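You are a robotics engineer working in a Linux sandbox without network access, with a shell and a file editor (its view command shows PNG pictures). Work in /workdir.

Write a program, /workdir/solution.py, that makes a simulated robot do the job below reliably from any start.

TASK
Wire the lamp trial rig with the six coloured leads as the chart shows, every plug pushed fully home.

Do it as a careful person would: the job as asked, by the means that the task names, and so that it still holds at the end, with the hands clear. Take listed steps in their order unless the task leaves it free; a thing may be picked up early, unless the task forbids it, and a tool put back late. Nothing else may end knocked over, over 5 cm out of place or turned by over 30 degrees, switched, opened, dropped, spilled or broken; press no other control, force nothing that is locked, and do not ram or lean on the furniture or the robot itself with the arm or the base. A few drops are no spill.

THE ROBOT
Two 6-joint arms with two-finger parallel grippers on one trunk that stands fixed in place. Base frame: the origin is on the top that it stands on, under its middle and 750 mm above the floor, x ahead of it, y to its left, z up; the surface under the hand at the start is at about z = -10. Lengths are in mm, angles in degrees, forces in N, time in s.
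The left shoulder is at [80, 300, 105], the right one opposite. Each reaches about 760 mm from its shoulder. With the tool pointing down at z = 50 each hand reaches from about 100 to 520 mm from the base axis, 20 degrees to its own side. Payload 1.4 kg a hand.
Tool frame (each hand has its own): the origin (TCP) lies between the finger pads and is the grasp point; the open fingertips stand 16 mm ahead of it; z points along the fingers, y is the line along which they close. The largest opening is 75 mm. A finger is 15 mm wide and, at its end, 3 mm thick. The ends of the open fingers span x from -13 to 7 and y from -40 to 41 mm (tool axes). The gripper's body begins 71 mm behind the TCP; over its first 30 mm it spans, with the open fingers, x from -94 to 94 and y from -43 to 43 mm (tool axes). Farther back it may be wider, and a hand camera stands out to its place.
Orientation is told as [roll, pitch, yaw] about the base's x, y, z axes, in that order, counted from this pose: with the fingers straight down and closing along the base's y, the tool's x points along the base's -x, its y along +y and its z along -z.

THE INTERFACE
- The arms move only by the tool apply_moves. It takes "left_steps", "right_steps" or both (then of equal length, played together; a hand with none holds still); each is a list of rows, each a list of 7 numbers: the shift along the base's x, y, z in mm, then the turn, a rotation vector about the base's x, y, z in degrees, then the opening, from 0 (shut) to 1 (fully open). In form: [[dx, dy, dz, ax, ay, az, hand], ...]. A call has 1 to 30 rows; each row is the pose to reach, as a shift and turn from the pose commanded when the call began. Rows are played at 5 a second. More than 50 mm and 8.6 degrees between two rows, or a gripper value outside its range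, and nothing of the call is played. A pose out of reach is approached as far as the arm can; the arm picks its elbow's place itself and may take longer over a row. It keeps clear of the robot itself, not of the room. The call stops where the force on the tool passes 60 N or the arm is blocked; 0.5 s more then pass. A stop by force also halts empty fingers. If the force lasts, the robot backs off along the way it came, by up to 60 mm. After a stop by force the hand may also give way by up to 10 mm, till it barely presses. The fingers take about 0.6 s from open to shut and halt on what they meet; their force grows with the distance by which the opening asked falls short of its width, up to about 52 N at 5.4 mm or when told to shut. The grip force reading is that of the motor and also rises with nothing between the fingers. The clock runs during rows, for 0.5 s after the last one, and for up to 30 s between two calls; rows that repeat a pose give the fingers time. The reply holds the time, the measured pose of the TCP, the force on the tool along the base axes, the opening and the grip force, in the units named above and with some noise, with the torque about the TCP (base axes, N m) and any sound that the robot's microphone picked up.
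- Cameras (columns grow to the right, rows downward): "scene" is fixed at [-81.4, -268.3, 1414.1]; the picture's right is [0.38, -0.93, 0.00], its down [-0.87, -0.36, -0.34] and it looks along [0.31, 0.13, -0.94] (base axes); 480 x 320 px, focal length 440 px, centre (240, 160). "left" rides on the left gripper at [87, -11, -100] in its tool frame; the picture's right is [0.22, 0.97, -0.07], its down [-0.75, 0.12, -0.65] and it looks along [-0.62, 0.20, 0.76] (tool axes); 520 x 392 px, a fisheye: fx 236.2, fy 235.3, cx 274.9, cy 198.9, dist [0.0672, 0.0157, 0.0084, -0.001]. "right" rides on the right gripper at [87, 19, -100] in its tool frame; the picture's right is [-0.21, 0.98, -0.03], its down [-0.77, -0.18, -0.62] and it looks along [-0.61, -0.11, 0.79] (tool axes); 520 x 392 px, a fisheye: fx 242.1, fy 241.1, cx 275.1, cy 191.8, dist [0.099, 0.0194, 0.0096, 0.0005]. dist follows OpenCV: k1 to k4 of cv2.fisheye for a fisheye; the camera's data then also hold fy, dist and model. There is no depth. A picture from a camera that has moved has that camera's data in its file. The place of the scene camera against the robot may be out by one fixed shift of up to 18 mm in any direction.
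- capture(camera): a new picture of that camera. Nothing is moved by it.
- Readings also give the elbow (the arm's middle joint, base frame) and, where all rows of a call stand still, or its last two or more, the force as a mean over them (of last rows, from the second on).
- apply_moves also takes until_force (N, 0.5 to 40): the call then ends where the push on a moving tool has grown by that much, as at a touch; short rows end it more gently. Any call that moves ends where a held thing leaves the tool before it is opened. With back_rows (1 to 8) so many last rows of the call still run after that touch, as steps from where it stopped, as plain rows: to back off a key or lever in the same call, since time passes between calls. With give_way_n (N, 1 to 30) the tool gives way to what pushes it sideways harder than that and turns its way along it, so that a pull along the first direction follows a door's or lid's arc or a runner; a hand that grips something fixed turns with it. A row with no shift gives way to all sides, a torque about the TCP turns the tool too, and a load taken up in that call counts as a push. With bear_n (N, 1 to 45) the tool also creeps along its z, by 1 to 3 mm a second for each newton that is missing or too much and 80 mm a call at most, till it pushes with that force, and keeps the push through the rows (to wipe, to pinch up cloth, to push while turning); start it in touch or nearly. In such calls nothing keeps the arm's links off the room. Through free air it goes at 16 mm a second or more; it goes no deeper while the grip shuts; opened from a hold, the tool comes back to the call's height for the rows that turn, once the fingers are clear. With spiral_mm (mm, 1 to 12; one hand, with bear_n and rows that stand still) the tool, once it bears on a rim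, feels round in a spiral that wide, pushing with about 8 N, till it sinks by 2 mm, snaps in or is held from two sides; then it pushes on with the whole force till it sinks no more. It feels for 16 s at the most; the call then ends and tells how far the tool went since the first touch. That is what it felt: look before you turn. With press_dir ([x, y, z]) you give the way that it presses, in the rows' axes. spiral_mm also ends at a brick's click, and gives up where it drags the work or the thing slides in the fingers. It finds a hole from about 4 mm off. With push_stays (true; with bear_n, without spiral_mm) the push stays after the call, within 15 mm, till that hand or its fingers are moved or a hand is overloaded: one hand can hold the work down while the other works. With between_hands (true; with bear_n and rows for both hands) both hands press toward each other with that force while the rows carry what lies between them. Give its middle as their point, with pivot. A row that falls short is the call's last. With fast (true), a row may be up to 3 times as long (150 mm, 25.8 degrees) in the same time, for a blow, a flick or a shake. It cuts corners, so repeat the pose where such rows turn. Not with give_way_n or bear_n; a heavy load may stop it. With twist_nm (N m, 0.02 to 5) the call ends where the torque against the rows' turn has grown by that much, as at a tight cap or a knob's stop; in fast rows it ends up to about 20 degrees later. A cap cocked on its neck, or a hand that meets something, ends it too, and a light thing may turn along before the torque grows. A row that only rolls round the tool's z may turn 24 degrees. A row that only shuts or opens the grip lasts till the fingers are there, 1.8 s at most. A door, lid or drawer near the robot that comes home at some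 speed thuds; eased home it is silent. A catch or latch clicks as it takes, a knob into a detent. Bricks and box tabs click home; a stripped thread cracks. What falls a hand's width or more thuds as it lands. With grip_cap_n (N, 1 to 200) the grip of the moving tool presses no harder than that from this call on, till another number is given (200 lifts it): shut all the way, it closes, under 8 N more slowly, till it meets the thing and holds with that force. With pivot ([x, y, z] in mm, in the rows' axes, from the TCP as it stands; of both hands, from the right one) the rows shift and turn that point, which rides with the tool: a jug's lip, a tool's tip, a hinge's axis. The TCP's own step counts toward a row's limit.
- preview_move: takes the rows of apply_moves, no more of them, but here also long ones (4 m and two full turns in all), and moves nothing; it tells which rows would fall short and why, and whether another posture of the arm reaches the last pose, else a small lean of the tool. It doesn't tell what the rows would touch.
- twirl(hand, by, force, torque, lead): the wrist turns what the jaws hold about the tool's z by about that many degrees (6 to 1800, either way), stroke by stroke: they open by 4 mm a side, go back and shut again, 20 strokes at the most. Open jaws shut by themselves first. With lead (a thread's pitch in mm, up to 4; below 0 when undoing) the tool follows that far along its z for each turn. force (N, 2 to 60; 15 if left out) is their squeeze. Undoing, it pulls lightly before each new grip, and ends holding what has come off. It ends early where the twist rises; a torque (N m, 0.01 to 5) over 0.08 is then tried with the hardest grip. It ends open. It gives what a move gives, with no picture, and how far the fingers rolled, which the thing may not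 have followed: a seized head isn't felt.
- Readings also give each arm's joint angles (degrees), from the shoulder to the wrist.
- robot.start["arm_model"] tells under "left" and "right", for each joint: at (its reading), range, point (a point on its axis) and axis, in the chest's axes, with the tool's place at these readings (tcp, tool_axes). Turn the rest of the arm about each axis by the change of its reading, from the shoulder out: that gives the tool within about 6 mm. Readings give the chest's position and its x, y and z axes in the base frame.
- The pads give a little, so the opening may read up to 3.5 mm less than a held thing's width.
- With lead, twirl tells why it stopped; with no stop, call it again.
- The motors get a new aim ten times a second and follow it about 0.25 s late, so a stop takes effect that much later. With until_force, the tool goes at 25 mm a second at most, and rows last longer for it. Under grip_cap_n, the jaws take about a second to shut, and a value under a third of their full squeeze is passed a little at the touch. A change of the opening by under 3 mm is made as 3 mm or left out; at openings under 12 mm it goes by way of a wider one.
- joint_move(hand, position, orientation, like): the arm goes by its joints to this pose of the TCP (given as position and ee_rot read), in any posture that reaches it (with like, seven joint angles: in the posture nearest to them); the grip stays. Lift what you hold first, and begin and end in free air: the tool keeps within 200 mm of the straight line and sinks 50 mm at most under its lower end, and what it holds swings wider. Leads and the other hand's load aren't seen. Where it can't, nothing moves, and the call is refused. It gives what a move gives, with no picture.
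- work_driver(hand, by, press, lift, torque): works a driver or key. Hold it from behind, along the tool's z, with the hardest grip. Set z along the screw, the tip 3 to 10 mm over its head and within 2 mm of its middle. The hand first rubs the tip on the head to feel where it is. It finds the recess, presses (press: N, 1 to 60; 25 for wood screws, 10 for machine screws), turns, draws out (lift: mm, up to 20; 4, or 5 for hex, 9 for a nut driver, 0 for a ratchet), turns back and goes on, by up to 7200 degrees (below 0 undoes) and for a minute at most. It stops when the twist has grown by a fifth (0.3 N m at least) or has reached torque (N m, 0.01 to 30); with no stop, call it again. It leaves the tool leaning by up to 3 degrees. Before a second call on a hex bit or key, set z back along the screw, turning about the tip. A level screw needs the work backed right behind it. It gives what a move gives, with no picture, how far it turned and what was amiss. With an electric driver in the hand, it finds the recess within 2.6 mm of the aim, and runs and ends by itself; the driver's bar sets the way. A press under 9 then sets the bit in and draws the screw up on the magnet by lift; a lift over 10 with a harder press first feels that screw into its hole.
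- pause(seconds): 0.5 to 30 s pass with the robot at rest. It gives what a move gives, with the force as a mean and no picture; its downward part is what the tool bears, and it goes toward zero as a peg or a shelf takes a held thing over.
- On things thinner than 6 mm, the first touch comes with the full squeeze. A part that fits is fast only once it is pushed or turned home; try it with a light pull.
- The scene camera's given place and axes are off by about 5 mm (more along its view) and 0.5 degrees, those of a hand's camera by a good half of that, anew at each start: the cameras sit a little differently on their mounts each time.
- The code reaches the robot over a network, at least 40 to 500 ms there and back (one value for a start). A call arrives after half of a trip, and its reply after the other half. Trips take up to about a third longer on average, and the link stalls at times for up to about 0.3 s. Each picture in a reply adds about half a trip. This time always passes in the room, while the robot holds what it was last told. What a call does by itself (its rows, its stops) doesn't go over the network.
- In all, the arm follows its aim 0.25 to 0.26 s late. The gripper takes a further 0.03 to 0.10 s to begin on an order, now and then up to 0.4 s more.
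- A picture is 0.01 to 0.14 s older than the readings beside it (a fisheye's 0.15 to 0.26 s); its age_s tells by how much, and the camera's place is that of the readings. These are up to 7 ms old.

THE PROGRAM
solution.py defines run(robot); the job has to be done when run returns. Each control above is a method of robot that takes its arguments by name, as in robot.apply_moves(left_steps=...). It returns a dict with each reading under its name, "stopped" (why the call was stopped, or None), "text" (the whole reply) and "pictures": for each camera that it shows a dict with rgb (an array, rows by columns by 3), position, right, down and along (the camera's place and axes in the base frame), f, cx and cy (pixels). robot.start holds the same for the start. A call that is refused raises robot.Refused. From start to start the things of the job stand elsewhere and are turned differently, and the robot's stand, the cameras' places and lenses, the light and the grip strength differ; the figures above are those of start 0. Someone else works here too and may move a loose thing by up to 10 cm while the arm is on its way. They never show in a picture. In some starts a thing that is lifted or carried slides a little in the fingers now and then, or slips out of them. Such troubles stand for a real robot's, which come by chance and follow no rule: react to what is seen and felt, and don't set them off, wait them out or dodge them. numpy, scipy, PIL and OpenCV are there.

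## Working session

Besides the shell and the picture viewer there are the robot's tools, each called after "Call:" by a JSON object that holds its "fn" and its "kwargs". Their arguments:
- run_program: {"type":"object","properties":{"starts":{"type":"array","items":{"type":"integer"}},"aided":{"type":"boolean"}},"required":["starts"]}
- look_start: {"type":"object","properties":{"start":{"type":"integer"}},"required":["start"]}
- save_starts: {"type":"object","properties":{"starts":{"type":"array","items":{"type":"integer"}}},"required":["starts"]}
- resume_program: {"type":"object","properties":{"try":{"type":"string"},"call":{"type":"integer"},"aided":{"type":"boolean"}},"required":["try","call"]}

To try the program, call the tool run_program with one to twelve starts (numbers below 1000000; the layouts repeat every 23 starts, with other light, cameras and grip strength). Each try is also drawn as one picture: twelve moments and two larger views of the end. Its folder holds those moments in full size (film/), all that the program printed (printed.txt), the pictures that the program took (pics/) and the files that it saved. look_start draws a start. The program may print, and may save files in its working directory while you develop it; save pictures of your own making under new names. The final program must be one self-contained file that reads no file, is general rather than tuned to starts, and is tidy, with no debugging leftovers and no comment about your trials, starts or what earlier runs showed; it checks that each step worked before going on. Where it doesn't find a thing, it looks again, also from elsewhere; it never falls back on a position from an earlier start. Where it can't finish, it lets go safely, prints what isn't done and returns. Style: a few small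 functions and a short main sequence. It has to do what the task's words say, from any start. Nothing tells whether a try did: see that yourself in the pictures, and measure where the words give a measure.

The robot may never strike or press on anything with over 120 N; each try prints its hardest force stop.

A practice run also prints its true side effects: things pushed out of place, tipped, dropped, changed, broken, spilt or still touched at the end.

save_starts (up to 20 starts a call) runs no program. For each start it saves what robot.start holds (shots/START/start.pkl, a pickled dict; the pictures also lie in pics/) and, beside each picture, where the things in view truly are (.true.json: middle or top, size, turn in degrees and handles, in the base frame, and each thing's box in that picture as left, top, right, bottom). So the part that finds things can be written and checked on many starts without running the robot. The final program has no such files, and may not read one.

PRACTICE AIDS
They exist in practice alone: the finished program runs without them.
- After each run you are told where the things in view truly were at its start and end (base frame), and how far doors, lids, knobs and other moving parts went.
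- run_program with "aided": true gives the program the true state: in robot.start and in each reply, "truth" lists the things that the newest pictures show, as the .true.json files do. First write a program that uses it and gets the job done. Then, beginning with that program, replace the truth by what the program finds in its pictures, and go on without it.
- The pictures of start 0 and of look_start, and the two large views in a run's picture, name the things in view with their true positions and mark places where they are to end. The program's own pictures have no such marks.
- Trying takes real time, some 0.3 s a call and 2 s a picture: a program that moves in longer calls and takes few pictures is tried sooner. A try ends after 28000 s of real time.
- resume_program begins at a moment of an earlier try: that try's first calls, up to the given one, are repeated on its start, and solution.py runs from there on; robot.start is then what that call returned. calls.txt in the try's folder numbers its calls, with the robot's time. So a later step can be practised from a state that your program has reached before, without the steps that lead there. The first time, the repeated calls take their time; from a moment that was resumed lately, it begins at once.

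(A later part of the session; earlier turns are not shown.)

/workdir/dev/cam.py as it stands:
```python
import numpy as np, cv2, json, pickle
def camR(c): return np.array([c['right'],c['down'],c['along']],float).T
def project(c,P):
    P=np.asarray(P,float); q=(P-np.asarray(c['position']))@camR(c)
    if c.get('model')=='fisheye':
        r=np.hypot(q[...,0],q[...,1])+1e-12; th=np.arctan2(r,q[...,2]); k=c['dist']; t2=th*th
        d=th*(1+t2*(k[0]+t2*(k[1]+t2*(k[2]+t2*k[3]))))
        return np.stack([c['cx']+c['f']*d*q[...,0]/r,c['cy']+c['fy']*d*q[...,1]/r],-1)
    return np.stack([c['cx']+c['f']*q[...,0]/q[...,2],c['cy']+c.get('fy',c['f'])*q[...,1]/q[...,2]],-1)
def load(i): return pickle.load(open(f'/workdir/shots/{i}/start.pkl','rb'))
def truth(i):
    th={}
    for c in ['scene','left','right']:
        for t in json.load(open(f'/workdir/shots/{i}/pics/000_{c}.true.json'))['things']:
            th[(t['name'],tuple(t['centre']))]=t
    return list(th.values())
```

```bash
cd /workdir; ls -R runs | head -60; cat runs/003_start0/calls.txt; grep -v -e elbow -e chest runs/003_start0/printed.txt | cut -c1-250 | head -120
```

```text
runs:
003_start0

runs/003_start0:
calls.txt
film
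film.png
log.pkl
pics
printed.txt
solution.py

runs/003_start0/film:
00_0s.png
01_0s.png
02_6s.png
03_6s.png
04_6s.png
05_11s.png
06_11s.png
07_12s.png
08_12s.png
09_12s.png
10_13s.png
11_13s.png

runs/003_start0/pics:
000_left.json
000_left.png
000_right.json
000_right.png
000_scene.json
000_scene.png
003_left.json
003_left.png
005_left.json
005_left.png
009_left.json
009_left.png
011_right.json
011_right.png
013_right.json
013_right.png
016_right.json
016_right.png
017_scene.json
017_scene.png
019_right.json
019_right.png
1 0.1 s preview_move
2 1.5 s apply_moves
3 1.6 s capture
4 2.8 s apply_moves
5 3.0 s capture
6 4.6 s pause
7 5.6 s apply_moves
8 5.7 s capture
9 7.3 s apply_moves
10 7.4 s capture
11 8.6 s apply_moves
12 8.7 s capture
13 11.4 s apply_moves
14 11.5 s capture
15 11.7 s capture
16 13.2 s joint_move
17 13.3 s capture
/workdir/runs/003_start0 ['Refused', 'start']
== preview_move 0.1 ['stopped', 'text', 'left hand would fall short', 'truth', 'pictures'] []
left hand would fall short: row 1 (row 1: joint 4 at its end (1 is at the shoulder); short by 262.0 mm and 0.0 degrees; no clear posture reaches the last pose from here)
time_s: 1.5
left_position: [332.5, 200.2, 117.4]
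left_ee_rot: [-0.2, -12.6, -1.7]
left_ft_force: [0.7, -1.1, 0.2]
left_moment: [0.03, 0.03, -0.05]
left_width: 75.0
left_grasp_force: 0.1
left_joint angles: [19.6, 2.0, 0.0, 103.4, 62.6, 93.6, 17.5]
right_position: [397.8, -293.6, 120.8]
right_ee_rot: [0.7, 1.4, -0.3]
right_ft_force: [-1.2, 0.3, 0.0]
right_moment: [0.03, 0.01, -0.01]
right_width: 75.0
right_grasp_force: 0.1
right_joint angles: [0.6, 26.1, 0.0, 73.6, 81.7, 89.3, 0.9]
left joints allow a turn about the tool's z of: [140.0, -100.0]
== capture 0.74 ['stopped', 'text', 'taken', 'truth', 'pictures'] ['left']
taken
time_s: 2.8
left_position: [351.7, 161.2, 45.6]
left_ee_rot: [0.0, -16.1, 0.7]
left_ft_force: [0.1, -0.1, 1.1]
left_moment: [0.01, 0.03, -0.01]
left_width: 13.5
left_grasp_force: 0.1
left_joint angles: [25.8, 8.9, 0.0, 112.5, 44.0, 97.1, 25.6]
right_position: [397.8, -293.6, 120.8]
right_ee_rot: [0.7, 1.4, -0.3]
right_ft_force: [-0.1, 0.0, -0.6]
right_moment: [0.0, -0.02, -0.01]
right_width: 75.0
right_grasp_force: 0.0
right_joint angles: [0.6, 26.1, 0.0, 73.6, 81.7, 89.3, 0.9]
left joints allow a turn about the tool's z of: [150.0, -90.0]
== capture 0.71 ['stopped', 'text', 'taken', 'truth', 'pictures'] ['left']
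taken
time_s: 4.6
left_position: [357.2, 159.0, 46.3]
left_ee_rot: [-0.6, -17.4, 1.4]
left_ft_force: [0.1, -0.7, 0.9]
left_mean force: [0.31, 0.03, 0.74]
left_moment: [-0.02, 0.04, -0.08]
left_width: 13.5
left_grasp_force: 0.0
left_joint angles: [25.8, 8.9, 0.0, 112.6, 42.7, 97.3, 26.1]
right_position: [397.8, -293.6, 120.8]
right_ee_rot: [0.7, 1.4, -0.3]
right_ft_force: [0.0, -0.3, 0.0]
right_mean force: [0.22, 0.08, 0.05]
right_moment: [0.0, 0.03, 0.02]
right_width: 75.0
right_grasp_force: 0.1
right_joint angles: [0.6, 26.1, 0.0, 73.6, 81.7, 89.3, 0.9]
time_s: 5.6
left_position: [355.7, 158.6, 41.9]
left_ee_rot: [-0.2, -16.6, 1.1]
left_ft_force: [-0.1, 0.9, 0.7]
left_moment: [-0.01, -0.05, -0.02]
left_width: 13.5
left_grasp_force: 0.1
left_joint angles: [25.9, 9.7, 0.0, 112.5, 42.8, 97.3, 26.0]
right_position: [397.8, -293.6, 120.8]
right_ee_rot: [0.7, 1.4, -0.3]
right_ft_force: [0.4, -0.1, 0.8]
right_moment: [0.03, 0.0, 0.0]
right_width: 75.0
right_grasp_force: 0.1
right_joint angles: [0.6, 26.1, 0.0, 73.6, 81.7, 89.3, 0.9]
left joints allow a turn about the tool's z of: [150.0, -90.0]
== capture 0.7 ['stopped', 'text', 'taken', 'truth', 'pictures'] ['left']
taken
time_s: 7.3
left_position: [355.6, 158.7, 41.4]
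left_ee_rot: [-0.1, -16.6, 1.1]
left_ft_force: [-0.8, 0.2, 0.5]
left_moment: [-0.01, -0.03, 0.01]
left_width: 13.5
left_grasp_force: 0.1
left_joint angles: [25.9, 9.8, 0.0, 112.5, 42.8, 97.3, 26.0]
right_position: [374.8, -150.4, 116.4]
right_ee_rot: [0.2, -17.7, 1.8]
right_ft_force: [0.8, 1.3, 0.2]
right_moment: [-0.09, 0.02, -0.01]
right_width: 75.0
right_grasp_force: 0.0
right_joint angles: [25.9, 10.4, 0.0, 94.6, 58.7, 97.0, 23.0]
right joints allow a turn about the tool's z of: [90.0, -150.0]
== capture 0.72 ['stopped', 'text', 'taken', 'truth', 'pictures'] ['right']
taken
time_s: 8.6
left_position: [355.6, 158.7, 41.4]
left_ee_rot: [-0.1, -16.6, 1.1]
left_ft_force: [-0.9, 1.4, 0.9]
left_moment: [-0.01, 0.0, 0.03]
left_width: 13.5
left_grasp_force: 0.2
left_joint angles: [25.9, 9.8, 0.0, 112.5, 42.8, 97.3, 26.0]
right_position: [399.1, -103.2, 53.6]
right_ee_rot: [0.2, -25.7, 3.7]
right_ft_force: [-0.5, -0.9, -0.3]
right_moment: [-0.02, 0.01, -0.02]
right_width: 13.6
right_grasp_force: 0.1
right_joint angles: [32.3, 15.8, 0.0, 103.8, 37.5, 101.9, 26.2]
right joints allow a turn about the tool's z of: [90.0, -150.0]
== capture 0.63 ['stopped', 'text', 'taken', 'truth', 'pictures'] ['right']
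taken
time_s: 11.4
left_position: [355.6, 158.7, 41.4]
left_ee_rot: [-0.1, -16.5, 1.1]
left_ft_force: [-1.7, -0.1, 0.3]
left_moment: [-0.03, -0.01, -0.06]
left_width: 13.5
left_grasp_force: 0.0
left_joint angles: [25.9, 9.8, 0.0, 112.5, 42.8, 97.3, 26.0]
right_position: [358.4, -52.0, 54.4]
right_ee_rot: [-0.5, -31.4, 77.3]
```

View /workdir/runs/003_start0/film.png

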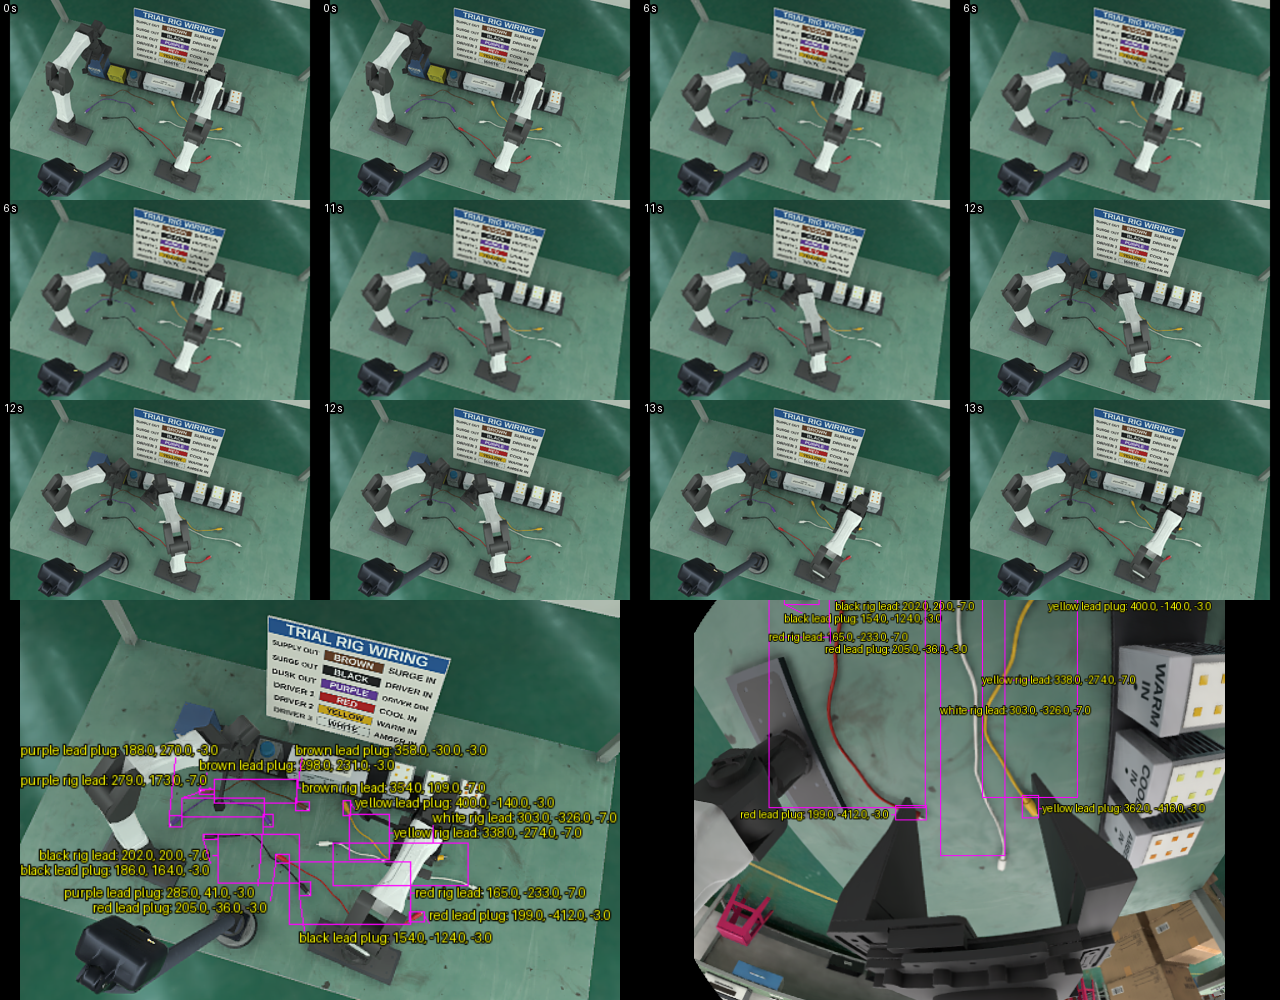

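```bash
cd /workdir; cat > dev/mont.py <<'E'
import sys,cv2,numpy as np
def mont(ims,out,cols=3,s=1.0):
    ims=[cv2.resize(i,None,fx=s,fy=s,interpolation=cv2.INTER_CUBIC) if s!=1 else i for i in ims]
    H=max(i.shape[0] for i in ims); W=max(i.shape[1] for i in ims)
    ims=[cv2.copyMakeBorder(i,0,H-i.shape[0],0,W-i.shape[1],0) for i in ims]
    while len(ims)%cols: ims.append(np.zeros_like(ims[0]))
    cv2.imwrite(out,np.vstack([np.hstack(ims[k:k+cols]) for k in range(0,len(ims),cols)]))
if __name__=='__main__':
    out,cols,s=sys.argv[1],int(sys.argv[2]),float(sys.argv[3])
    ims=[]
    for f in sys.argv[4:]:
        im=cv2.imread(f)
        if 'scene' not in f and 'film' not in f: im=im[::-1,::-1].copy()
        cv2.putText(im,f.split('/')[-1][:-4],(3,14),0,0.45,(0,255,255),1); ims.append(im)
    mont(ims,out,cols,s)
E
P=runs/003_start0/pics; python3 dev/mont.py v/a.png 3 1.25 $P/003_left.png $P/009_left.png $P/011_right.png $P/013_right.png $P/016_right.png $P/019_right.png
```

```text
(no output)
```

View /workdir/v/a.png

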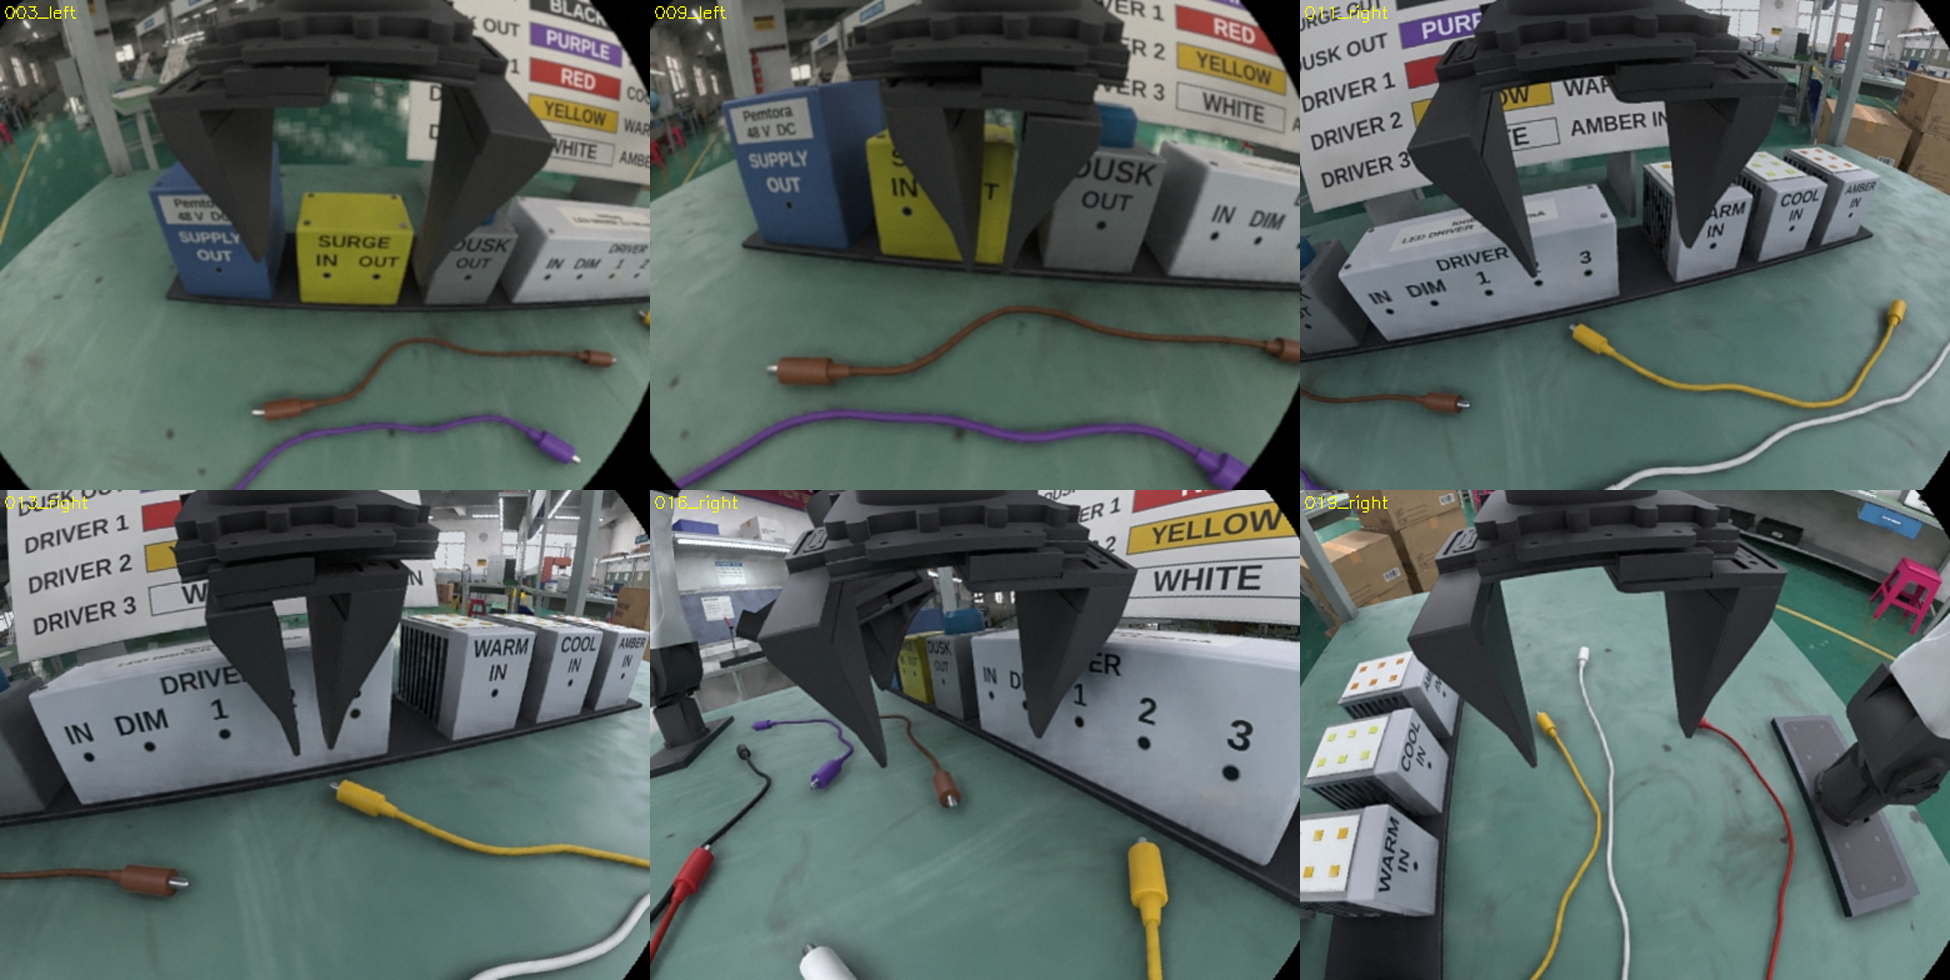

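```bash
cd /workdir; python3 - <<'E'
import sys; sys.path.insert(0,'dev')
from cam import *
from scipy.spatial.transform import Rotation as Rot
np.set_printoptions(precision=3,suppress=True,linewidth=150)
for st in (0,20):
  d=load(st)
  for h in ('left','right'):
    m=d['arm_model'][h]; idx=[0,1,3,4,5,6]
    P=np.array(m['point'])[idx]+[0,0,105]; A=np.array(m['axis'])[idx]; at=np.array(m['at'])[idx]
    q=np.array([0,0,90,0,90,0.])
    R=np.eye(3); t=np.zeros(3); out=[]
    for p,a,dq in zip(P,A,q-at):
        out.append(np.r_[R@p+t,R@a])
        r=Rot.from_rotvec(a/np.linalg.norm(a)*np.radians(dq)).as_matrix()
        t=t+R@(p-r@p); R=R@r
    print(st,h); print(np.array(out)); print(R@(np.array(m['tcp'])+[0,0,105])+t, (R@np.array(m['tool_axes']).T).ravel())
for i in range(0,32,2):
    d=load(i)
    s=''
    for h in ('left','right'):
        c=d['pictures'][h]; R=Rot.from_euler('xyz',d[h+'_ee_rot'],degrees=True).as_matrix()@np.diag([-1,1,-1])
        s+=f"{np.round(R.T@(c['position']-d[h+'_position']),1)} {np.round(R.T@c['along'],2)}   "
    print(i,s)
E
```

```text
0 left
[[ 60.    300.     64.1     0.      0.     -1.   ]
 [ 80.001 300.02  105.      0.      1.      0.   ]
 [ 79.949 299.951 369.024   0.      1.      0.   ]
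 [325.015 300.008 429.037   0.      1.      0.   ]
 [399.063 299.939 468.45    0.     -0.      1.   ]
 [434.318 299.978 429.009  -1.      0.     -0.   ]]
[565.284 299.921 384.969] [-0.  0.  1. -0.  1. -0. -1. -0.  0.]
0 right
[[  60.    -300.      64.1      0.       0.       1.   ]
 [  80.001 -300.002  105.       0.       1.       0.   ]
 [  80.05  -299.975  369.002    0.       1.      -0.   ]
 [ 325.058 -300.022  429.066    0.       1.       0.   ]
 [ 399.028 -300.004  468.561   -0.      -0.      -1.   ]
 [ 434.393 -300.029  429.003    1.       0.       0.   ]]
[ 565.41  -300.04   384.961] [-0. -0.  1.  0.  1.  0. -1.  0.  0.]
20 left
[[ 60.    300.     64.1     0.      0.     -1.   ]
 [ 80.001 299.971 105.      0.      1.      0.   ]
 [ 80.035 299.938 369.023   0.      1.      0.   ]
 [325.005 299.995 429.04    0.      1.      0.   ]
 [399.008 300.022 468.487  -0.     -0.      1.   ]
 [434.316 300.009 429.036  -1.     -0.     -0.   ]]
[565.306 299.971 385.013] [ 0. -0.  1. -0.  1.  0. -1. -0.  0.]
20 right
[[  60.    -300.      64.1      0.       0.       1.   ]
 [  80.002 -299.934  105.      -0.       1.       0.   ]
 [  79.982 -299.98   369.077   -0.       1.      -0.   ]
 [ 325.013 -299.971  429.06    -0.       1.      -0.   ]
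 [ 398.996 -299.959  468.554   -0.      -0.      -1.   ]
 [ 434.325 -299.981  428.993    1.       0.      -0.   ]]
[ 565.297 -300.008  385.026] [-0. -0.  1.  0.  1.  0. -1.  0. -0.]
0 [  86.7  -11.6 -100.1] [-0.62  0.2   0.76]   [  87.7   19.2 -100.6] [-0.61 -0.11  0.79]   
2 [  79.8  -11.7 -100.9] [-0.59  0.13  0.8 ]   [ 87.7  20.  -99.7] [-0.65 -0.08  0.75]   
4 [  84.9  -18.  -100. ] [-0.62  0.18  0.77]   [ 83.3  15.6 -97.8] [-0.65 -0.16  0.75]   
6 [ 75.2 -13.7 -95.8] [-0.59  0.11  0.8 ]   [ 86.1  14.9 -96.7] [-0.63 -0.13  0.76]   
8 [ 82.6 -11.1 -95.9] [-0.65  0.1   0.76]   [ 85.8  11.3 -95.1] [-0.66 -0.21  0.72]   
10 [ 83.9 -15.7 -97.8] [-0.69  0.09  0.72]   [ 76.7  20.2 -94.3] [-0.68 -0.21  0.7 ]   
12 [  88.   -14.  -100.5] [-0.68  0.11  0.72]   [ 80.2  15.8 -98.5] [-0.64 -0.08  0.76]   
14 [ 82.6 -14.2 -99.1] [-0.58  0.15  0.8 ]   [ 85.1  21.1 -98.7] [-0.7  -0.16  0.7 ]   
16 [ 76.5 -10.3 -96.3] [-0.67  0.14  0.73]   [ 81.6  18.5 -98.3] [-0.69 -0.21  0.69]   
18 [ 81.7 -11.5 -97.9] [-0.66  0.14  0.74]   [ 77.1  15.2 -94.9] [-0.61 -0.19  0.77]   
20 [ 77.7 -17.1 -95.7] [-0.69  0.08  0.72]   [ 82.6  18.9 -94.4] [-0.66 -0.1   0.74]   
22 [ 80.2 -17.8 -99.3] [-0.63  0.06  0.77]   [ 80.8  12.6 -94.7] [-0.64 -0.12  0.76]   
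24 [ 77.5 -16.2 -96.3] [-0.66  0.12  0.74]   [ 82.7  21.1 -94.4] [-0.63 -0.13  0.77]   
26 [ 82.8 -12.9 -99. ] [-0.66  0.09  0.74]   [ 77.7  18.2 -97.2] [-0.62 -0.13  0.78]   
28 [ 77.8 -12.9 -95.8] [-0.61  0.12  0.78]   [  83.9   13.3 -100.1] [-0.59 -0.06  0.81]   
30 [ 77.7 -16.1 -98.6] [-0.61  0.1   0.79]   [ 82.7  12.  -96.4] [-0.62 -0.15  0.77]   
```

```bash
cd /workdir; cat > dev/kin.py <<'E'
import time, pickle, os
import numpy as np
from scipy.spatial.transform import Rotation as Rot
R0=np.diag([-1.,1,-1]); RZERO=np.array([[0,0,1.],[0,1,0],[-1,0,0]])
SIDE={'left':-1,'right':1}
def rot(ax,a): return Rot.from_euler(ax,a,degrees=True).as_matrix()
def rpy(r,p,y): return rot('xyz',[r,p,y])@R0
def to_rpy(R): return Rot.from_matrix(R@R0).as_euler('xyz',degrees=True)
def foot(h): return np.array([60.,-300*SIDE[h],0])
def joints(r,h):
    j=r[h+'_joint angles']; s=SIDE[h]
    return np.array([s*j[0],j[1],j[3],j[4],-s*(j[5]-90),s*j[6]])
def fk(h,q):
    R=rot('z',q[0]); p=foot(h)+R@[20,0,105]
    R=R@rot('y',q[1]); p=p+R@[0,0,264]
    R=R@rot('y',q[2]-90); p=p+R@[245,0,60]
    R=R@rot('y',q[3]); p=p+R@[74,0,0]
    R=R@rot('z',q[4])@rot('x',q[5]); p=p+R@[166.3,0,-44]
    return p,R@RZERO
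def ik(h,p,R):
    w=np.asarray(p)-R@[44,0,166.3]-foot(h)
    a=np.degrees(np.arctan2(w[1],w[0]))
    ph,q5,q6=Rot.from_matrix(rot('z',-a)@R@RZERO.T).as_euler('YZX',degrees=True)
    x=np.hypot(w[0],w[1])-20-74*np.cos(np.radians(ph)); z=w[2]-105+74*np.sin(np.radians(ph))
    L1,L2=264,np.hypot(245,60); d=np.hypot(x,z)
    c=(d*d-L1*L1-L2*L2)/(2*L1*L2)
    if abs(c)>1: return None
    e=np.arccos(c)
    q2=np.degrees(np.arctan2(x,z)-np.arctan2(L2*np.sin(e),L1+L2*np.cos(e)))
    q3=np.degrees(e+np.arctan2(60,245))
    return np.array([a,q2,q3,ph+90-q2-q3,q5,q6])
def pose(r,h): return np.array(r[h+'_position']),rpy(*r[h+'_ee_rot'])
class Bot:
    def __init__(s,robot):
        s.robot=robot; s.last=robot.start; s.log=[('start',{},robot.start)]; s.cmd={}; s.g={'left':1.,'right':1.}
    def call(s,name,**k):
        r=getattr(s.robot,name)(**k); s.log.append((name,k,r))
        if 'left_position' in r: s.last=r
        return r
    def jm(s,h,p,R):
        r=s.call('joint_move',hand=h,position=[float(x) for x in p],orientation=[float(x) for x in to_rpy(R)]); s.cmd[h]=(np.array(p,float),R); return r
    def go(s,goals,hold=0,n=None,**k):
        ds={h:(np.array(p)-s.cmd[h][0],Rot.from_matrix(R@s.cmd[h][1].T).as_rotvec(degrees=True)) for h,(p,R) in goals.items()}
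        n=n or int(max(max(np.linalg.norm(d)/35,np.linalg.norm(w)/8) for d,w in ds.values()))+1
        a={h+'_steps':[[float(x) for x in [*(d*min(i/n,1)),*(w*min(i/n,1)),s.g[h]]] for i in range(1,n+1+hold)] for h,(d,w) in ds.items()}
        r=s.call('apply_moves',**a,**k)
        for h,(p,R) in goals.items(): s.cmd[h]=(np.array(p,float),R)
        r['cmd']=dict(s.cmd)
        if r['stopped']: print('STOP',r['stopped'])
        return r
    def cap(s,c):
        r=s.call('capture',camera=c); r['reading']=s.last; return r
    def save(s): pickle.dump(s.log,open('log.pkl','wb'))
np.set_printoptions(precision=2,suppress=True,linewidth=170)
E
cat > dev/e2.py <<'E'
def run(robot):
    b=Bot(robot); H=('left','right')
    b.jm('left',[300,200,130],rpy(0,-30,0)); b.jm('right',[330,-200,130],rpy(0,-30,0))
    def show(tag):
        print(tag,' | '.join(str(ik(h,*pose(b.last,h))-ik(h,*b.cmd[h])) for h in H), np.array(b.last['left_ft_force']))
    show('jm')
    for i in range(4): b.call('pause',seconds=0.5); show('pause')
    print(joints(b.last,'left')-ik('left',*pose(b.last,'left')), joints(b.last,'right')-ik('right',*pose(b.last,'right')))
    b.go({'left':([330,150,70],rpy(0,-30,0)),'right':([370,-150,70],rpy(0,-30,0))}); show('go')
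    for i in range(4): b.call('pause',seconds=0.5); show('pause')
    q0={h:ik(h,*b.cmd[h]) for h in H}
    v=np.array([1,1,-1,1.5,1.5,2.5])
    for k in [.5,1,1.5,2,2.5,3,2.5,2,1.5,1,.5,0,-.5,-1,-1.5,-2,-1,0,1,2]:
        b.go({h:fk(h,q0[h]+k*v) for h in H},hold=4); show(f'{k:5.1f}')
        for h in H: b.cap(h)
    b.save()
E
cat dev/kin.py dev/e2.py > solution.py
```

```text
(no output)
```

Call:
{"fn": "run_program", "kwargs": {"starts": [0], "aided": true}}

```text
start 0: the program ran to its end; ended at 50 s after 71 calls; force stops 0; side effects: none; picture: runs/004_start0/film.png
truly, at the start (base frame, mm): brown rig lead middle [354.0, 109.0, -7.0]; brown lead plug middle [298.0, 231.0, -3.0], turned 26.0 degrees; brown lead plug middle [358.0, -30.0, -3.0], turned 170.0 degrees; black rig lead middle [202.0, 20.0, -7.0]; black lead plug middle [186.0, 164.0, -3.0], turned 24.0 degrees; black lead plug middle [154.0, -124.0, -3.0], turned 153.0 degrees; purple rig lead middle [279.0, 173.0, -7.0]; purple lead plug middle [188.0, 270.0, -3.0], turned -113.0 degrees; purple lead plug middle [285.0, 41.0, -3.0], turned -33.0 degrees; red rig lead middle [165.0, -233.0, -7.0]; red lead plug middle [205.0, -36.0, -3.0], turned -7.0 degrees; red lead plug middle [199.0, -412.0, -3.0], turned -126.0 degrees; yellow rig lead middle [338.0, -274.0, -7.0]; yellow lead plug middle [400.0, -140.0, -3.0], turned -45.0 degrees; yellow lead plug middle [362.0, -416.0, -3.0], turned -150.0 degrees; white rig lead middle [303.0, -326.0, -7.0]
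truly, at the end (base frame, mm): brown rig lead middle [354.0, 109.0, -7.0]; brown lead plug middle [298.0, 231.0, -3.0], turned 26.0 degrees; brown lead plug middle [358.0, -30.0, -3.0], turned 170.0 degrees; black rig lead middle [202.0, 20.0, -7.0]; black lead plug middle [186.0, 164.0, -3.0], turned 24.0 degrees; black lead plug middle [154.0, -124.0, -3.0], turned 153.0 degrees; purple rig lead middle [279.0, 173.0, -7.0]; purple lead plug middle [188.0, 270.0, -3.0], turned -113.0 degrees; purple lead plug middle [285.0, 41.0, -3.0], turned -33.0 degrees; red rig lead middle [165.0, -233.0, -7.0]; red lead plug middle [205.0, -36.0, -3.0], turned -7.0 degrees; red lead plug middle [199.0, -412.0, -3.0], turned -126.0 degrees; yellow rig lead middle [338.0, -274.0, -7.0]; yellow lead plug middle [400.0, -140.0, -3.0], turned -45.0 degrees; yellow lead plug middle [362.0, -416.0, -3.0], turned -150.0 degrees; white rig lead middle [303.0, -326.0, -7.0]
o [ 0.46 -0.9  -0.41  2.18 -0.96  0.69] | [-0.41 -0.45  0.28  1.22  1.09 -1.07] [ 0.6 -0.6  1.5]
pause [ 0.49 -0.94 -0.37  1.08 -0.79  0.4 ] | [-0.39 -0.47  0.27  0.37  0.8  -0.73] [ 0.  -1.2  0.3]
pause [ 0.49 -0.94 -0.37  1.08 -0.79  0.4 ] | [-0.39 -0.47  0.27  0.37  0.8  -0.73] [1.1 0.4 0.9]
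pause [ 0.49 -0.94 -0.37  1.08 -0.79  0.4 ] | [-0.39 -0.47  0.27  0.37  0.8  -0.73] [ 0.5 -0.2  0.6]
pause [ 0.49 -0.94 -0.37  1.08 -0.79  0.4 ] | [-0.39 -0.47  0.27  0.37  0.8  -0.73] [0.9 0.4 1.4]
  0.5 [ 0.13 -0.83  0.09  0.31 -1.   -0.53] | [-0.43 -0.77  0.91 -0.53  0.11 -0.84] [-1.4  0.9  1.1]
  1.0 [-0.23 -1.06  0.52 -0.37 -0.82 -0.52] | [-0.56 -0.87  1.34 -0.69 -0.25 -0.83] [ 0.  -0.2  0. ]
  1.5 [-0.33 -0.8   1.06 -0.65 -0.78 -0.62] | [-0.3  -1.07  1.44 -0.98 -0.45 -0.7 ] [-1.5 -0.3 -0.5]
  2.0 [-0.12 -0.75  1.26 -0.87 -1.08 -0.47] | [-0.27 -1.22  1.55 -1.11 -0.89 -0.62] [-1.6  1.  -0.1]
  2.5 [-0.23 -0.81  1.13 -0.9  -0.85 -0.56] | [-0.39 -0.88  1.44 -0.89 -0.4  -0.82] [-1.9  0.5 -0.5]
  3.0 [-0.04 -0.94  1.18 -0.69 -0.86 -0.54] | [-0.21 -0.84  1.07 -0.59 -0.56 -0.62] [-1.9  0.7 -0.7]
  2.5 [ 0.21 -0.39  0.63  0.04 -0.19  0.68] | [ 0.2  -0.35  0.46  0.31 -0.04  0.64] [ 0.2  0.4 -0.9]
  2.0 [0.47 0.01 0.17 0.77 0.46 0.84] | [0.45 0.11 0.04 0.65 0.69 0.75] [0.2 0.2 0.1]
  1.5 [ 0.66  0.48 -0.28  0.77  0.65  0.76] | [ 0.52  0.59 -0.47  0.91  0.47  0.91] [ 0.2 -0.8 -0.3]
  1.0 [ 0.48  0.95 -0.7   0.79  0.6   0.54] | [ 0.48  1.1  -0.98  0.73  0.48  0.89] [ 0.6 -0.1 -0.3]
  0.5 [ 0.28  0.41 -0.31  0.62  0.89  0.58] | [ 0.32  0.98 -0.78  0.87  0.8   0.71] [ 1.3 -0.8  1.1]
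  0.0 [ 0.41  0.67 -0.45  0.59  0.59  0.65] | [ 0.49  1.36 -1.06  0.94  0.72  0.82] [ 0.8 -0.4  0. ]
 -0.5 [ 0.2   0.79 -0.67  0.98  0.55  0.45] | [ 0.41  0.92 -0.86  0.87  0.83  0.78] [ 1.7 -1.4  0.7]
 -1.0 [ 0.38  0.57 -0.19  0.49  0.36  0.74] | [ 0.55  0.91 -0.75  0.88  0.77  0.97] [ 2.5 -0.7  0. ]
 -1.5 [ 0.37  0.93 -0.65  0.84  0.71  0.56] | [ 0.66  1.12 -1.05  1.02  0.75  0.95] [ 0.6 -0.7 -0.1]
 -2.0 [ 0.35  1.01 -0.84  0.9   0.72  0.53] | [ 0.51  0.85 -1.03  1.05  0.97  0.76] [ 1.5 -0.7  0. ]
 -1.0 [-0.3   0.06  0.07 -0.47 -0.56 -0.47] | [-0.12 -0.03 -0.1   0.08 -0.44 -0.61] [-0.4 -1.   0.1]
  0.0 [ 0.05 -0.6   1.06 -0.94 -0.98 -0.43] | [-0.28 -0.98  0.93 -0.59 -0.58 -0.57] [-1.3  0.5 -1. ]
  1.0 [-0.22 -0.67  1.   -0.73 -0.92 -0.39] | [-0.18 -0.67  0.71 -0.03 -0.67 -0.27] [-1.   1.2 -0.7]
  2.0 [-0.22 -0.7   1.19 -0.92 -1.15 -0.28] | [ 0.09 -0.89  0.67 -0.25 -0.85 -0.3 ] [-1.3  0.4  0.1]
```

```bash
cd /workdir; cat $(ls -d runs/* | tail -1)/printed.txt
```

```text
jm [ 0.09  0.53 -0.91  1.01 -0.59  0.2 ] | [-0.19  0.47 -0.82  2.74  1.4  -1.57] [ 0.3 -0.2  1.2]
pause [ 0.11  0.52 -0.91  1.01 -0.6   0.22] | [-0.19  0.5  -0.84  0.77  0.58 -0.6 ] [0.6 0.  0.3]
pause [ 0.11  0.52 -0.91  1.01 -0.6   0.22] | [-0.13  0.54 -0.88  0.82  0.46 -0.54] [ 0.4 -0.1  1.8]
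pause [ 0.11  0.52 -0.91  1.01 -0.6   0.22] | [-0.19  0.5  -0.84  0.77  0.58 -0.6 ] [ 0.1 -0.7  0.9]
pause [ 0.11  0.52 -0.91  1.01 -0.6   0.22] | [-0.13  0.54 -0.88  0.82  0.46 -0.54] [0.8 0.2 0.3]
[-0.06 -0.02  0.05  0.03  0.01  0.03] [-0.03 -0.07  0.04 -0.03  0.06 -0.11]
go [ 0.46 -0.9  -0.41  2.18 -0.96  0.69] | [-0.41 -0.45  0.28  1.22  1.09 -1.07] [ 0.6 -0.6  1.5]
pause [ 0.49 -0.94 -0.37  1.08 -0.79  0.4 ] | [-0.39 -0.47  0.27  0.37  0.8  -0.73] [ 0.  -1.2  0.3]
pause [ 0.49 -0.94 -0.37  1.08 -0.79  0.4 ] | [-0.39 -0.47  0.27  0.37  0.8  -0.73] [1.1 0.4 0.9]
pause [ 0.49 -0.94 -0.37  1.08 -0.79  0.4 ] | [-0.39 -0.47  0.27  0.37  0.8  -0.73] [ 0.5 -0.2  0.6]
pause [ 0.49 -0.94 -0.37  1.08 -0.79  0.4 ] | [-0.39 -0.47  0.27  0.37  0.8  -0.73] [0.9 0.4 1.4]
  0.5 [ 0.13 -0.83  0.09  0.31 -1.   -0.53] | [-0.43 -0.77  0.91 -0.53  0.11 -0.84] [-1.4  0.9  1.1]
  1.0 [-0.23 -1.06  0.52 -0.37 -0.82 -0.52] | [-0.56 -0.87  1.34 -0.69 -0.25 -0.83] [ 0.  -0.2  0. ]
  1.5 [-0.33 -0.8   1.06 -0.65 -0.78 -0.62] | [-0.3  -1.07  1.44 -0.98 -0.45 -0.7 ] [-1.5 -0.3 -0.5]
  2.0 [-0.12 -0.75  1.26 -0.87 -1.08 -0.47] | [-0.27 -1.22  1.55 -1.11 -0.89 -0.62] [-1.6  1.  -0.1]
  2.5 [-0.23 -0.81  1.13 -0.9  -0.85 -0.56] | [-0.39 -0.88  1.44 -0.89 -0.4  -0.82] [-1.9  0.5 -0.5]
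  3.0 [-0.04 -0.94  1.18 -0.69 -0.86 -0.54] | [-0.21 -0.84  1.07 -0.59 -0.56 -0.62] [-1.9  0.7 -0.7]
  2.5 [ 0.21 -0.39  0.63  0.04 -0.19  0.68] | [ 0.2  -0.35  0.46  0.31 -0.04  0.64] [ 0.2  0.4 -0.9]
  2.0 [0.47 0.01 0.17 0.77 0.46 0.84] | [0.45 0.11 0.04 0.65 0.69 0.75] [0.2 0.2 0.1]
  1.5 [ 0.66  0.48 -0.28  0.77  0.65  0.76] | [ 0.52  0.59 -0.47  0.91  0.47  0.91] [ 0.2 -0.8 -0.3]
  1.0 [ 0.48  0.95 -0.7   0.79  0.6   0.54] | [ 0.48  1.1  -0.98  0.73  0.48  0.89] [ 0.6 -0.1 -0.3]
  0.5 [ 0.28  0.41 -0.31  0.62  0.89  0.58] | [ 0.32  0.98 -0.78  0.87  0.8   0.71] [ 1.3 -0.8  1.1]
  0.0 [ 0.41  0.67 -0.45  0.59  0.59  0.65] | [ 0.49  1.36 -1.06  0.94  0.72  0.82] [ 0.8 -0.4  0. ]
 -0.5 [ 0.2   0.79 -0.67  0.98  0.55  0.45] | [ 0.41  0.92 -0.86  0.87  0.83  0.78] [ 1.7 -1.4  0.7]
 -1.0 [ 0.38  0.57 -0.19  0.49  0.36  0.74] | [ 0.55  0.91 -0.75  0.88  0.77  0.97] [ 2.5 -0.7  0. ]
 -1.5 [ 0.37  0.93 -0.65  0.84  0.71  0.56] | [ 0.66  1.12 -1.05  1.02  0.75  0.95] [ 0.6 -0.7 -0.1]
 -2.0 [ 0.35  1.01 -0.84  0.9   0.72  0.53] | [ 0.51  0.85 -1.03  1.05  0.97  0.76] [ 1.5 -0.7  0. ]
 -1.0 [-0.3   0.06  0.07 -0.47 -0.56 -0.47] | [-0.12 -0.03 -0.1   0.08 -0.44 -0.61] [-0.4 -1.   0.1]
  0.0 [ 0.05 -0.6   1.06 -0.94 -0.98 -0.43] | [-0.28 -0.98  0.93 -0.59 -0.58 -0.57] [-1.3  0.5 -1. ]
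  1.0 [-0.22 -0.67  1.   -0.73 -0.92 -0.39] | [-0.18 -0.67  0.71 -0.03 -0.67 -0.27] [-1.   1.2 -0.7]
  2.0 [-0.22 -0.7   1.19 -0.92 -1.15 -0.28] | [ 0.09 -0.89  0.67 -0.25 -0.85 -0.3 ] [-1.3  0.4  0.1]
```

```bash
cd /workdir; cat > dev/e3.py <<'E'
def run(robot):
    b=Bot(robot); H=('left','right')
    b.jm('left',[280,250,140],rpy(0,-20,0)); b.jm('right',[300,-250,140],rpy(0,-20,0))
    L=[([280,300,140],-10,0),([300,200,130],-10,0),([320,110,120],-15,-10),([330,100,70],-30,-20),([340,160,40],-33,5),([330,230,30],-35,7),([320,310,35],-33,7),([310,380,60],-30,-20),
       ([280,300,60],-25,-50),([260,200,50],-30,-85),([240,120,50],-30,-110),([200,150,120],0,-100),([260,200,150],0,-50),([270,250,160],10,0),([260,280,120],0,50),([260,260,50],-30,60),([240,280,40],-30,95),([220,400,40],-30,110),([260,350,100],-10,40),([300,280,100],-20,0)]
    Rr=[([320,-400,140],-10,0),([340,-320,130],-10,0),([370,-400,120],-15,10),([410,-440,50],-30,7),([400,-360,40],-33,7),([400,-280,30],-35,7),([380,-170,35],-33,7),([360,-80,40],-30,15),
       ([340,-200,90],-25,0),([320,-350,50],-30,-50),([260,-400,50],-30,-100),([260,-350,120],0,-90),([300,-300,150],0,-50),([300,-250,160],10,0),([300,-150,120],0,50),([330,-100,50],-30,60),([260,-100,40],-30,95),([220,-80,40],-30,125),([300,-100,100],-10,40),([340,-150,100],-20,0)]
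    for i,(l,r) in enumerate(zip(L,Rr)):
        b.g={h:[1,.35,.18,0][i%4] for h in H}
        b.go({'left':(l[0],rpy(0,l[1],l[2])),'right':(r[0],rpy(0,r[1],r[2]))},hold=4)
        for h in H: b.cap(h)
    b.save()
E
cat dev/kin.py dev/e3.py > solution.py
```

```text
(no output)
```

Call:
{"fn": "run_program", "kwargs": {"starts": [0,23], "aided": true}}

```text
start 0: the program ran to its end; ended at 55 s after 62 calls; force stops 0; side effects: none; picture: runs/005_start0/film.png
truly, at the start (base frame, mm): brown rig lead middle [354.0, 109.0, -7.0]; brown lead plug middle [298.0, 231.0, -3.0], turned 26.0 degrees; brown lead plug middle [358.0, -30.0, -3.0], turned 170.0 degrees; black rig lead middle [202.0, 20.0, -7.0]; black lead plug middle [186.0, 164.0, -3.0], turned 24.0 degrees; black lead plug middle [154.0, -124.0, -3.0], turned 153.0 degrees; purple rig lead middle [279.0, 173.0, -7.0]; purple lead plug middle [188.0, 270.0, -3.0], turned -113.0 degrees; purple lead plug middle [285.0, 41.0, -3.0], turned -33.0 degrees; red rig lead middle [165.0, -233.0, -7.0]; red lead plug middle [205.0, -36.0, -3.0], turned -7.0 degrees; red lead plug middle [199.0, -412.0, -3.0], turned -126.0 degrees; yellow rig lead middle [338.0, -274.0, -7.0]; yellow lead plug middle [400.0, -140.0, -3.0], turned -45.0 degrees; yellow lead plug middle [362.0, -416.0, -3.0], turned -150.0 degrees; white rig lead middle [303.0, -326.0, -7.0]
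truly, at the end (base frame, mm): brown rig lead middle [354.0, 109.0, -7.0]; brown lead plug middle [298.0, 231.0, -3.0], turned 26.0 degrees; brown lead plug middle [358.0, -30.0, -3.0], turned 170.0 degrees; black rig lead middle [202.0, 20.0, -7.0]; black lead plug middle [186.0, 164.0, -3.0], turned 24.0 degrees; black lead plug middle [154.0, -124.0, -3.0], turned 153.0 degrees; purple rig lead middle [279.0, 173.0, -7.0]; purple lead plug middle [188.0, 270.0, -3.0], turned -113.0 degrees; purple lead plug middle [285.0, 41.0, -3.0], turned -33.0 degrees; red rig lead middle [165.0, -233.0, -7.0]; red lead plug middle [205.0, -36.0, -3.0], turned -7.0 degrees; red lead plug middle [199.0, -412.0, -3.0], turned -126.0 degrees; yellow rig lead middle [338.0, -274.0, -7.0]; yellow lead plug middle [400.0, -140.0, -3.0], turned -45.0 degrees; yellow lead plug middle [362.0, -416.0, -3.0], turned -150.0 degrees; white rig lead middle [303.0, -326.0, -7.0]

start 23: the program ran to its end; ended at 53 s after 62 calls; force stops 0; side effects: none; picture: runs/005_start23/film.png
truly, at the start (base frame, mm): brown rig lead middle [353.0, 111.0, -7.0]; brown lead plug middle [297.0, 234.0, -3.0], turned 26.0 degrees; brown lead plug middle [358.0, -28.0, -3.0], turned 169.0 degrees; black rig lead middle [201.0, 22.0, -7.0]; black lead plug middle [188.0, 168.0, -3.0], turned 19.0 degrees; black lead plug middle [154.0, -123.0, -3.0], turned 153.0 degrees; purple rig lead middle [279.0, 173.0, -7.0]; purple lead plug middle [188.0, 270.0, -3.0], turned -113.0 degrees; purple lead plug middle [285.0, 41.0, -3.0], turned -33.0 degrees; red rig lead middle [167.0, -235.0, -7.0]; red lead plug middle [204.0, -38.0, -3.0], turned -5.0 degrees; red lead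 plug middle [199.0, -416.0, -3.0], turned -129.0 degrees; yellow rig lead middle [337.0, -273.0, -7.0]; yellow lead plug middle [400.0, -139.0, -3.0], turned -43.0 degrees; yellow lead plug middle [362.0, -414.0, -3.0], turned -150.0 degrees; white rig lead middle [304.0, -327.0, -7.0]
truly, at the end (base frame, mm): brown rig lead middle [353.0, 111.0, -7.0]; brown lead plug middle [297.0, 234.0, -3.0], turned 26.0 degrees; brown lead plug middle [358.0, -28.0, -3.0], turned 169.0 degrees; black rig lead middle [201.0, 22.0, -7.0]; black lead plug middle [188.0, 168.0, -3.0], turned 19.0 degrees; black lead plug middle [154.0, -123.0, -3.0], turned 153.0 degrees; purple rig lead middle [279.0, 173.0, -7.0]; purple lead plug middle [188.0, 270.0, -3.0], turned -113.0 degrees; purple lead plug middle [285.0, 41.0, -3.0], turned -33.0 degrees; red rig lead middle [167.0, -235.0, -7.0]; red lead plug middle [204.0, -38.0, -3.0], turned -5.0 degrees; red lead plug middle [199.0, -416.0, -3.0], turned -129.0 degrees; yellow rig lead middle [337.0, -273.0, -7.0]; yellow lead plug middle [400.0, -139.0, -3.0], turned -43.0 degrees; yellow lead plug middle [362.0, -414.0, -3.0], turned -150.0 degrees; white rig lead middle [304.0, -327.0, -7.0]
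```

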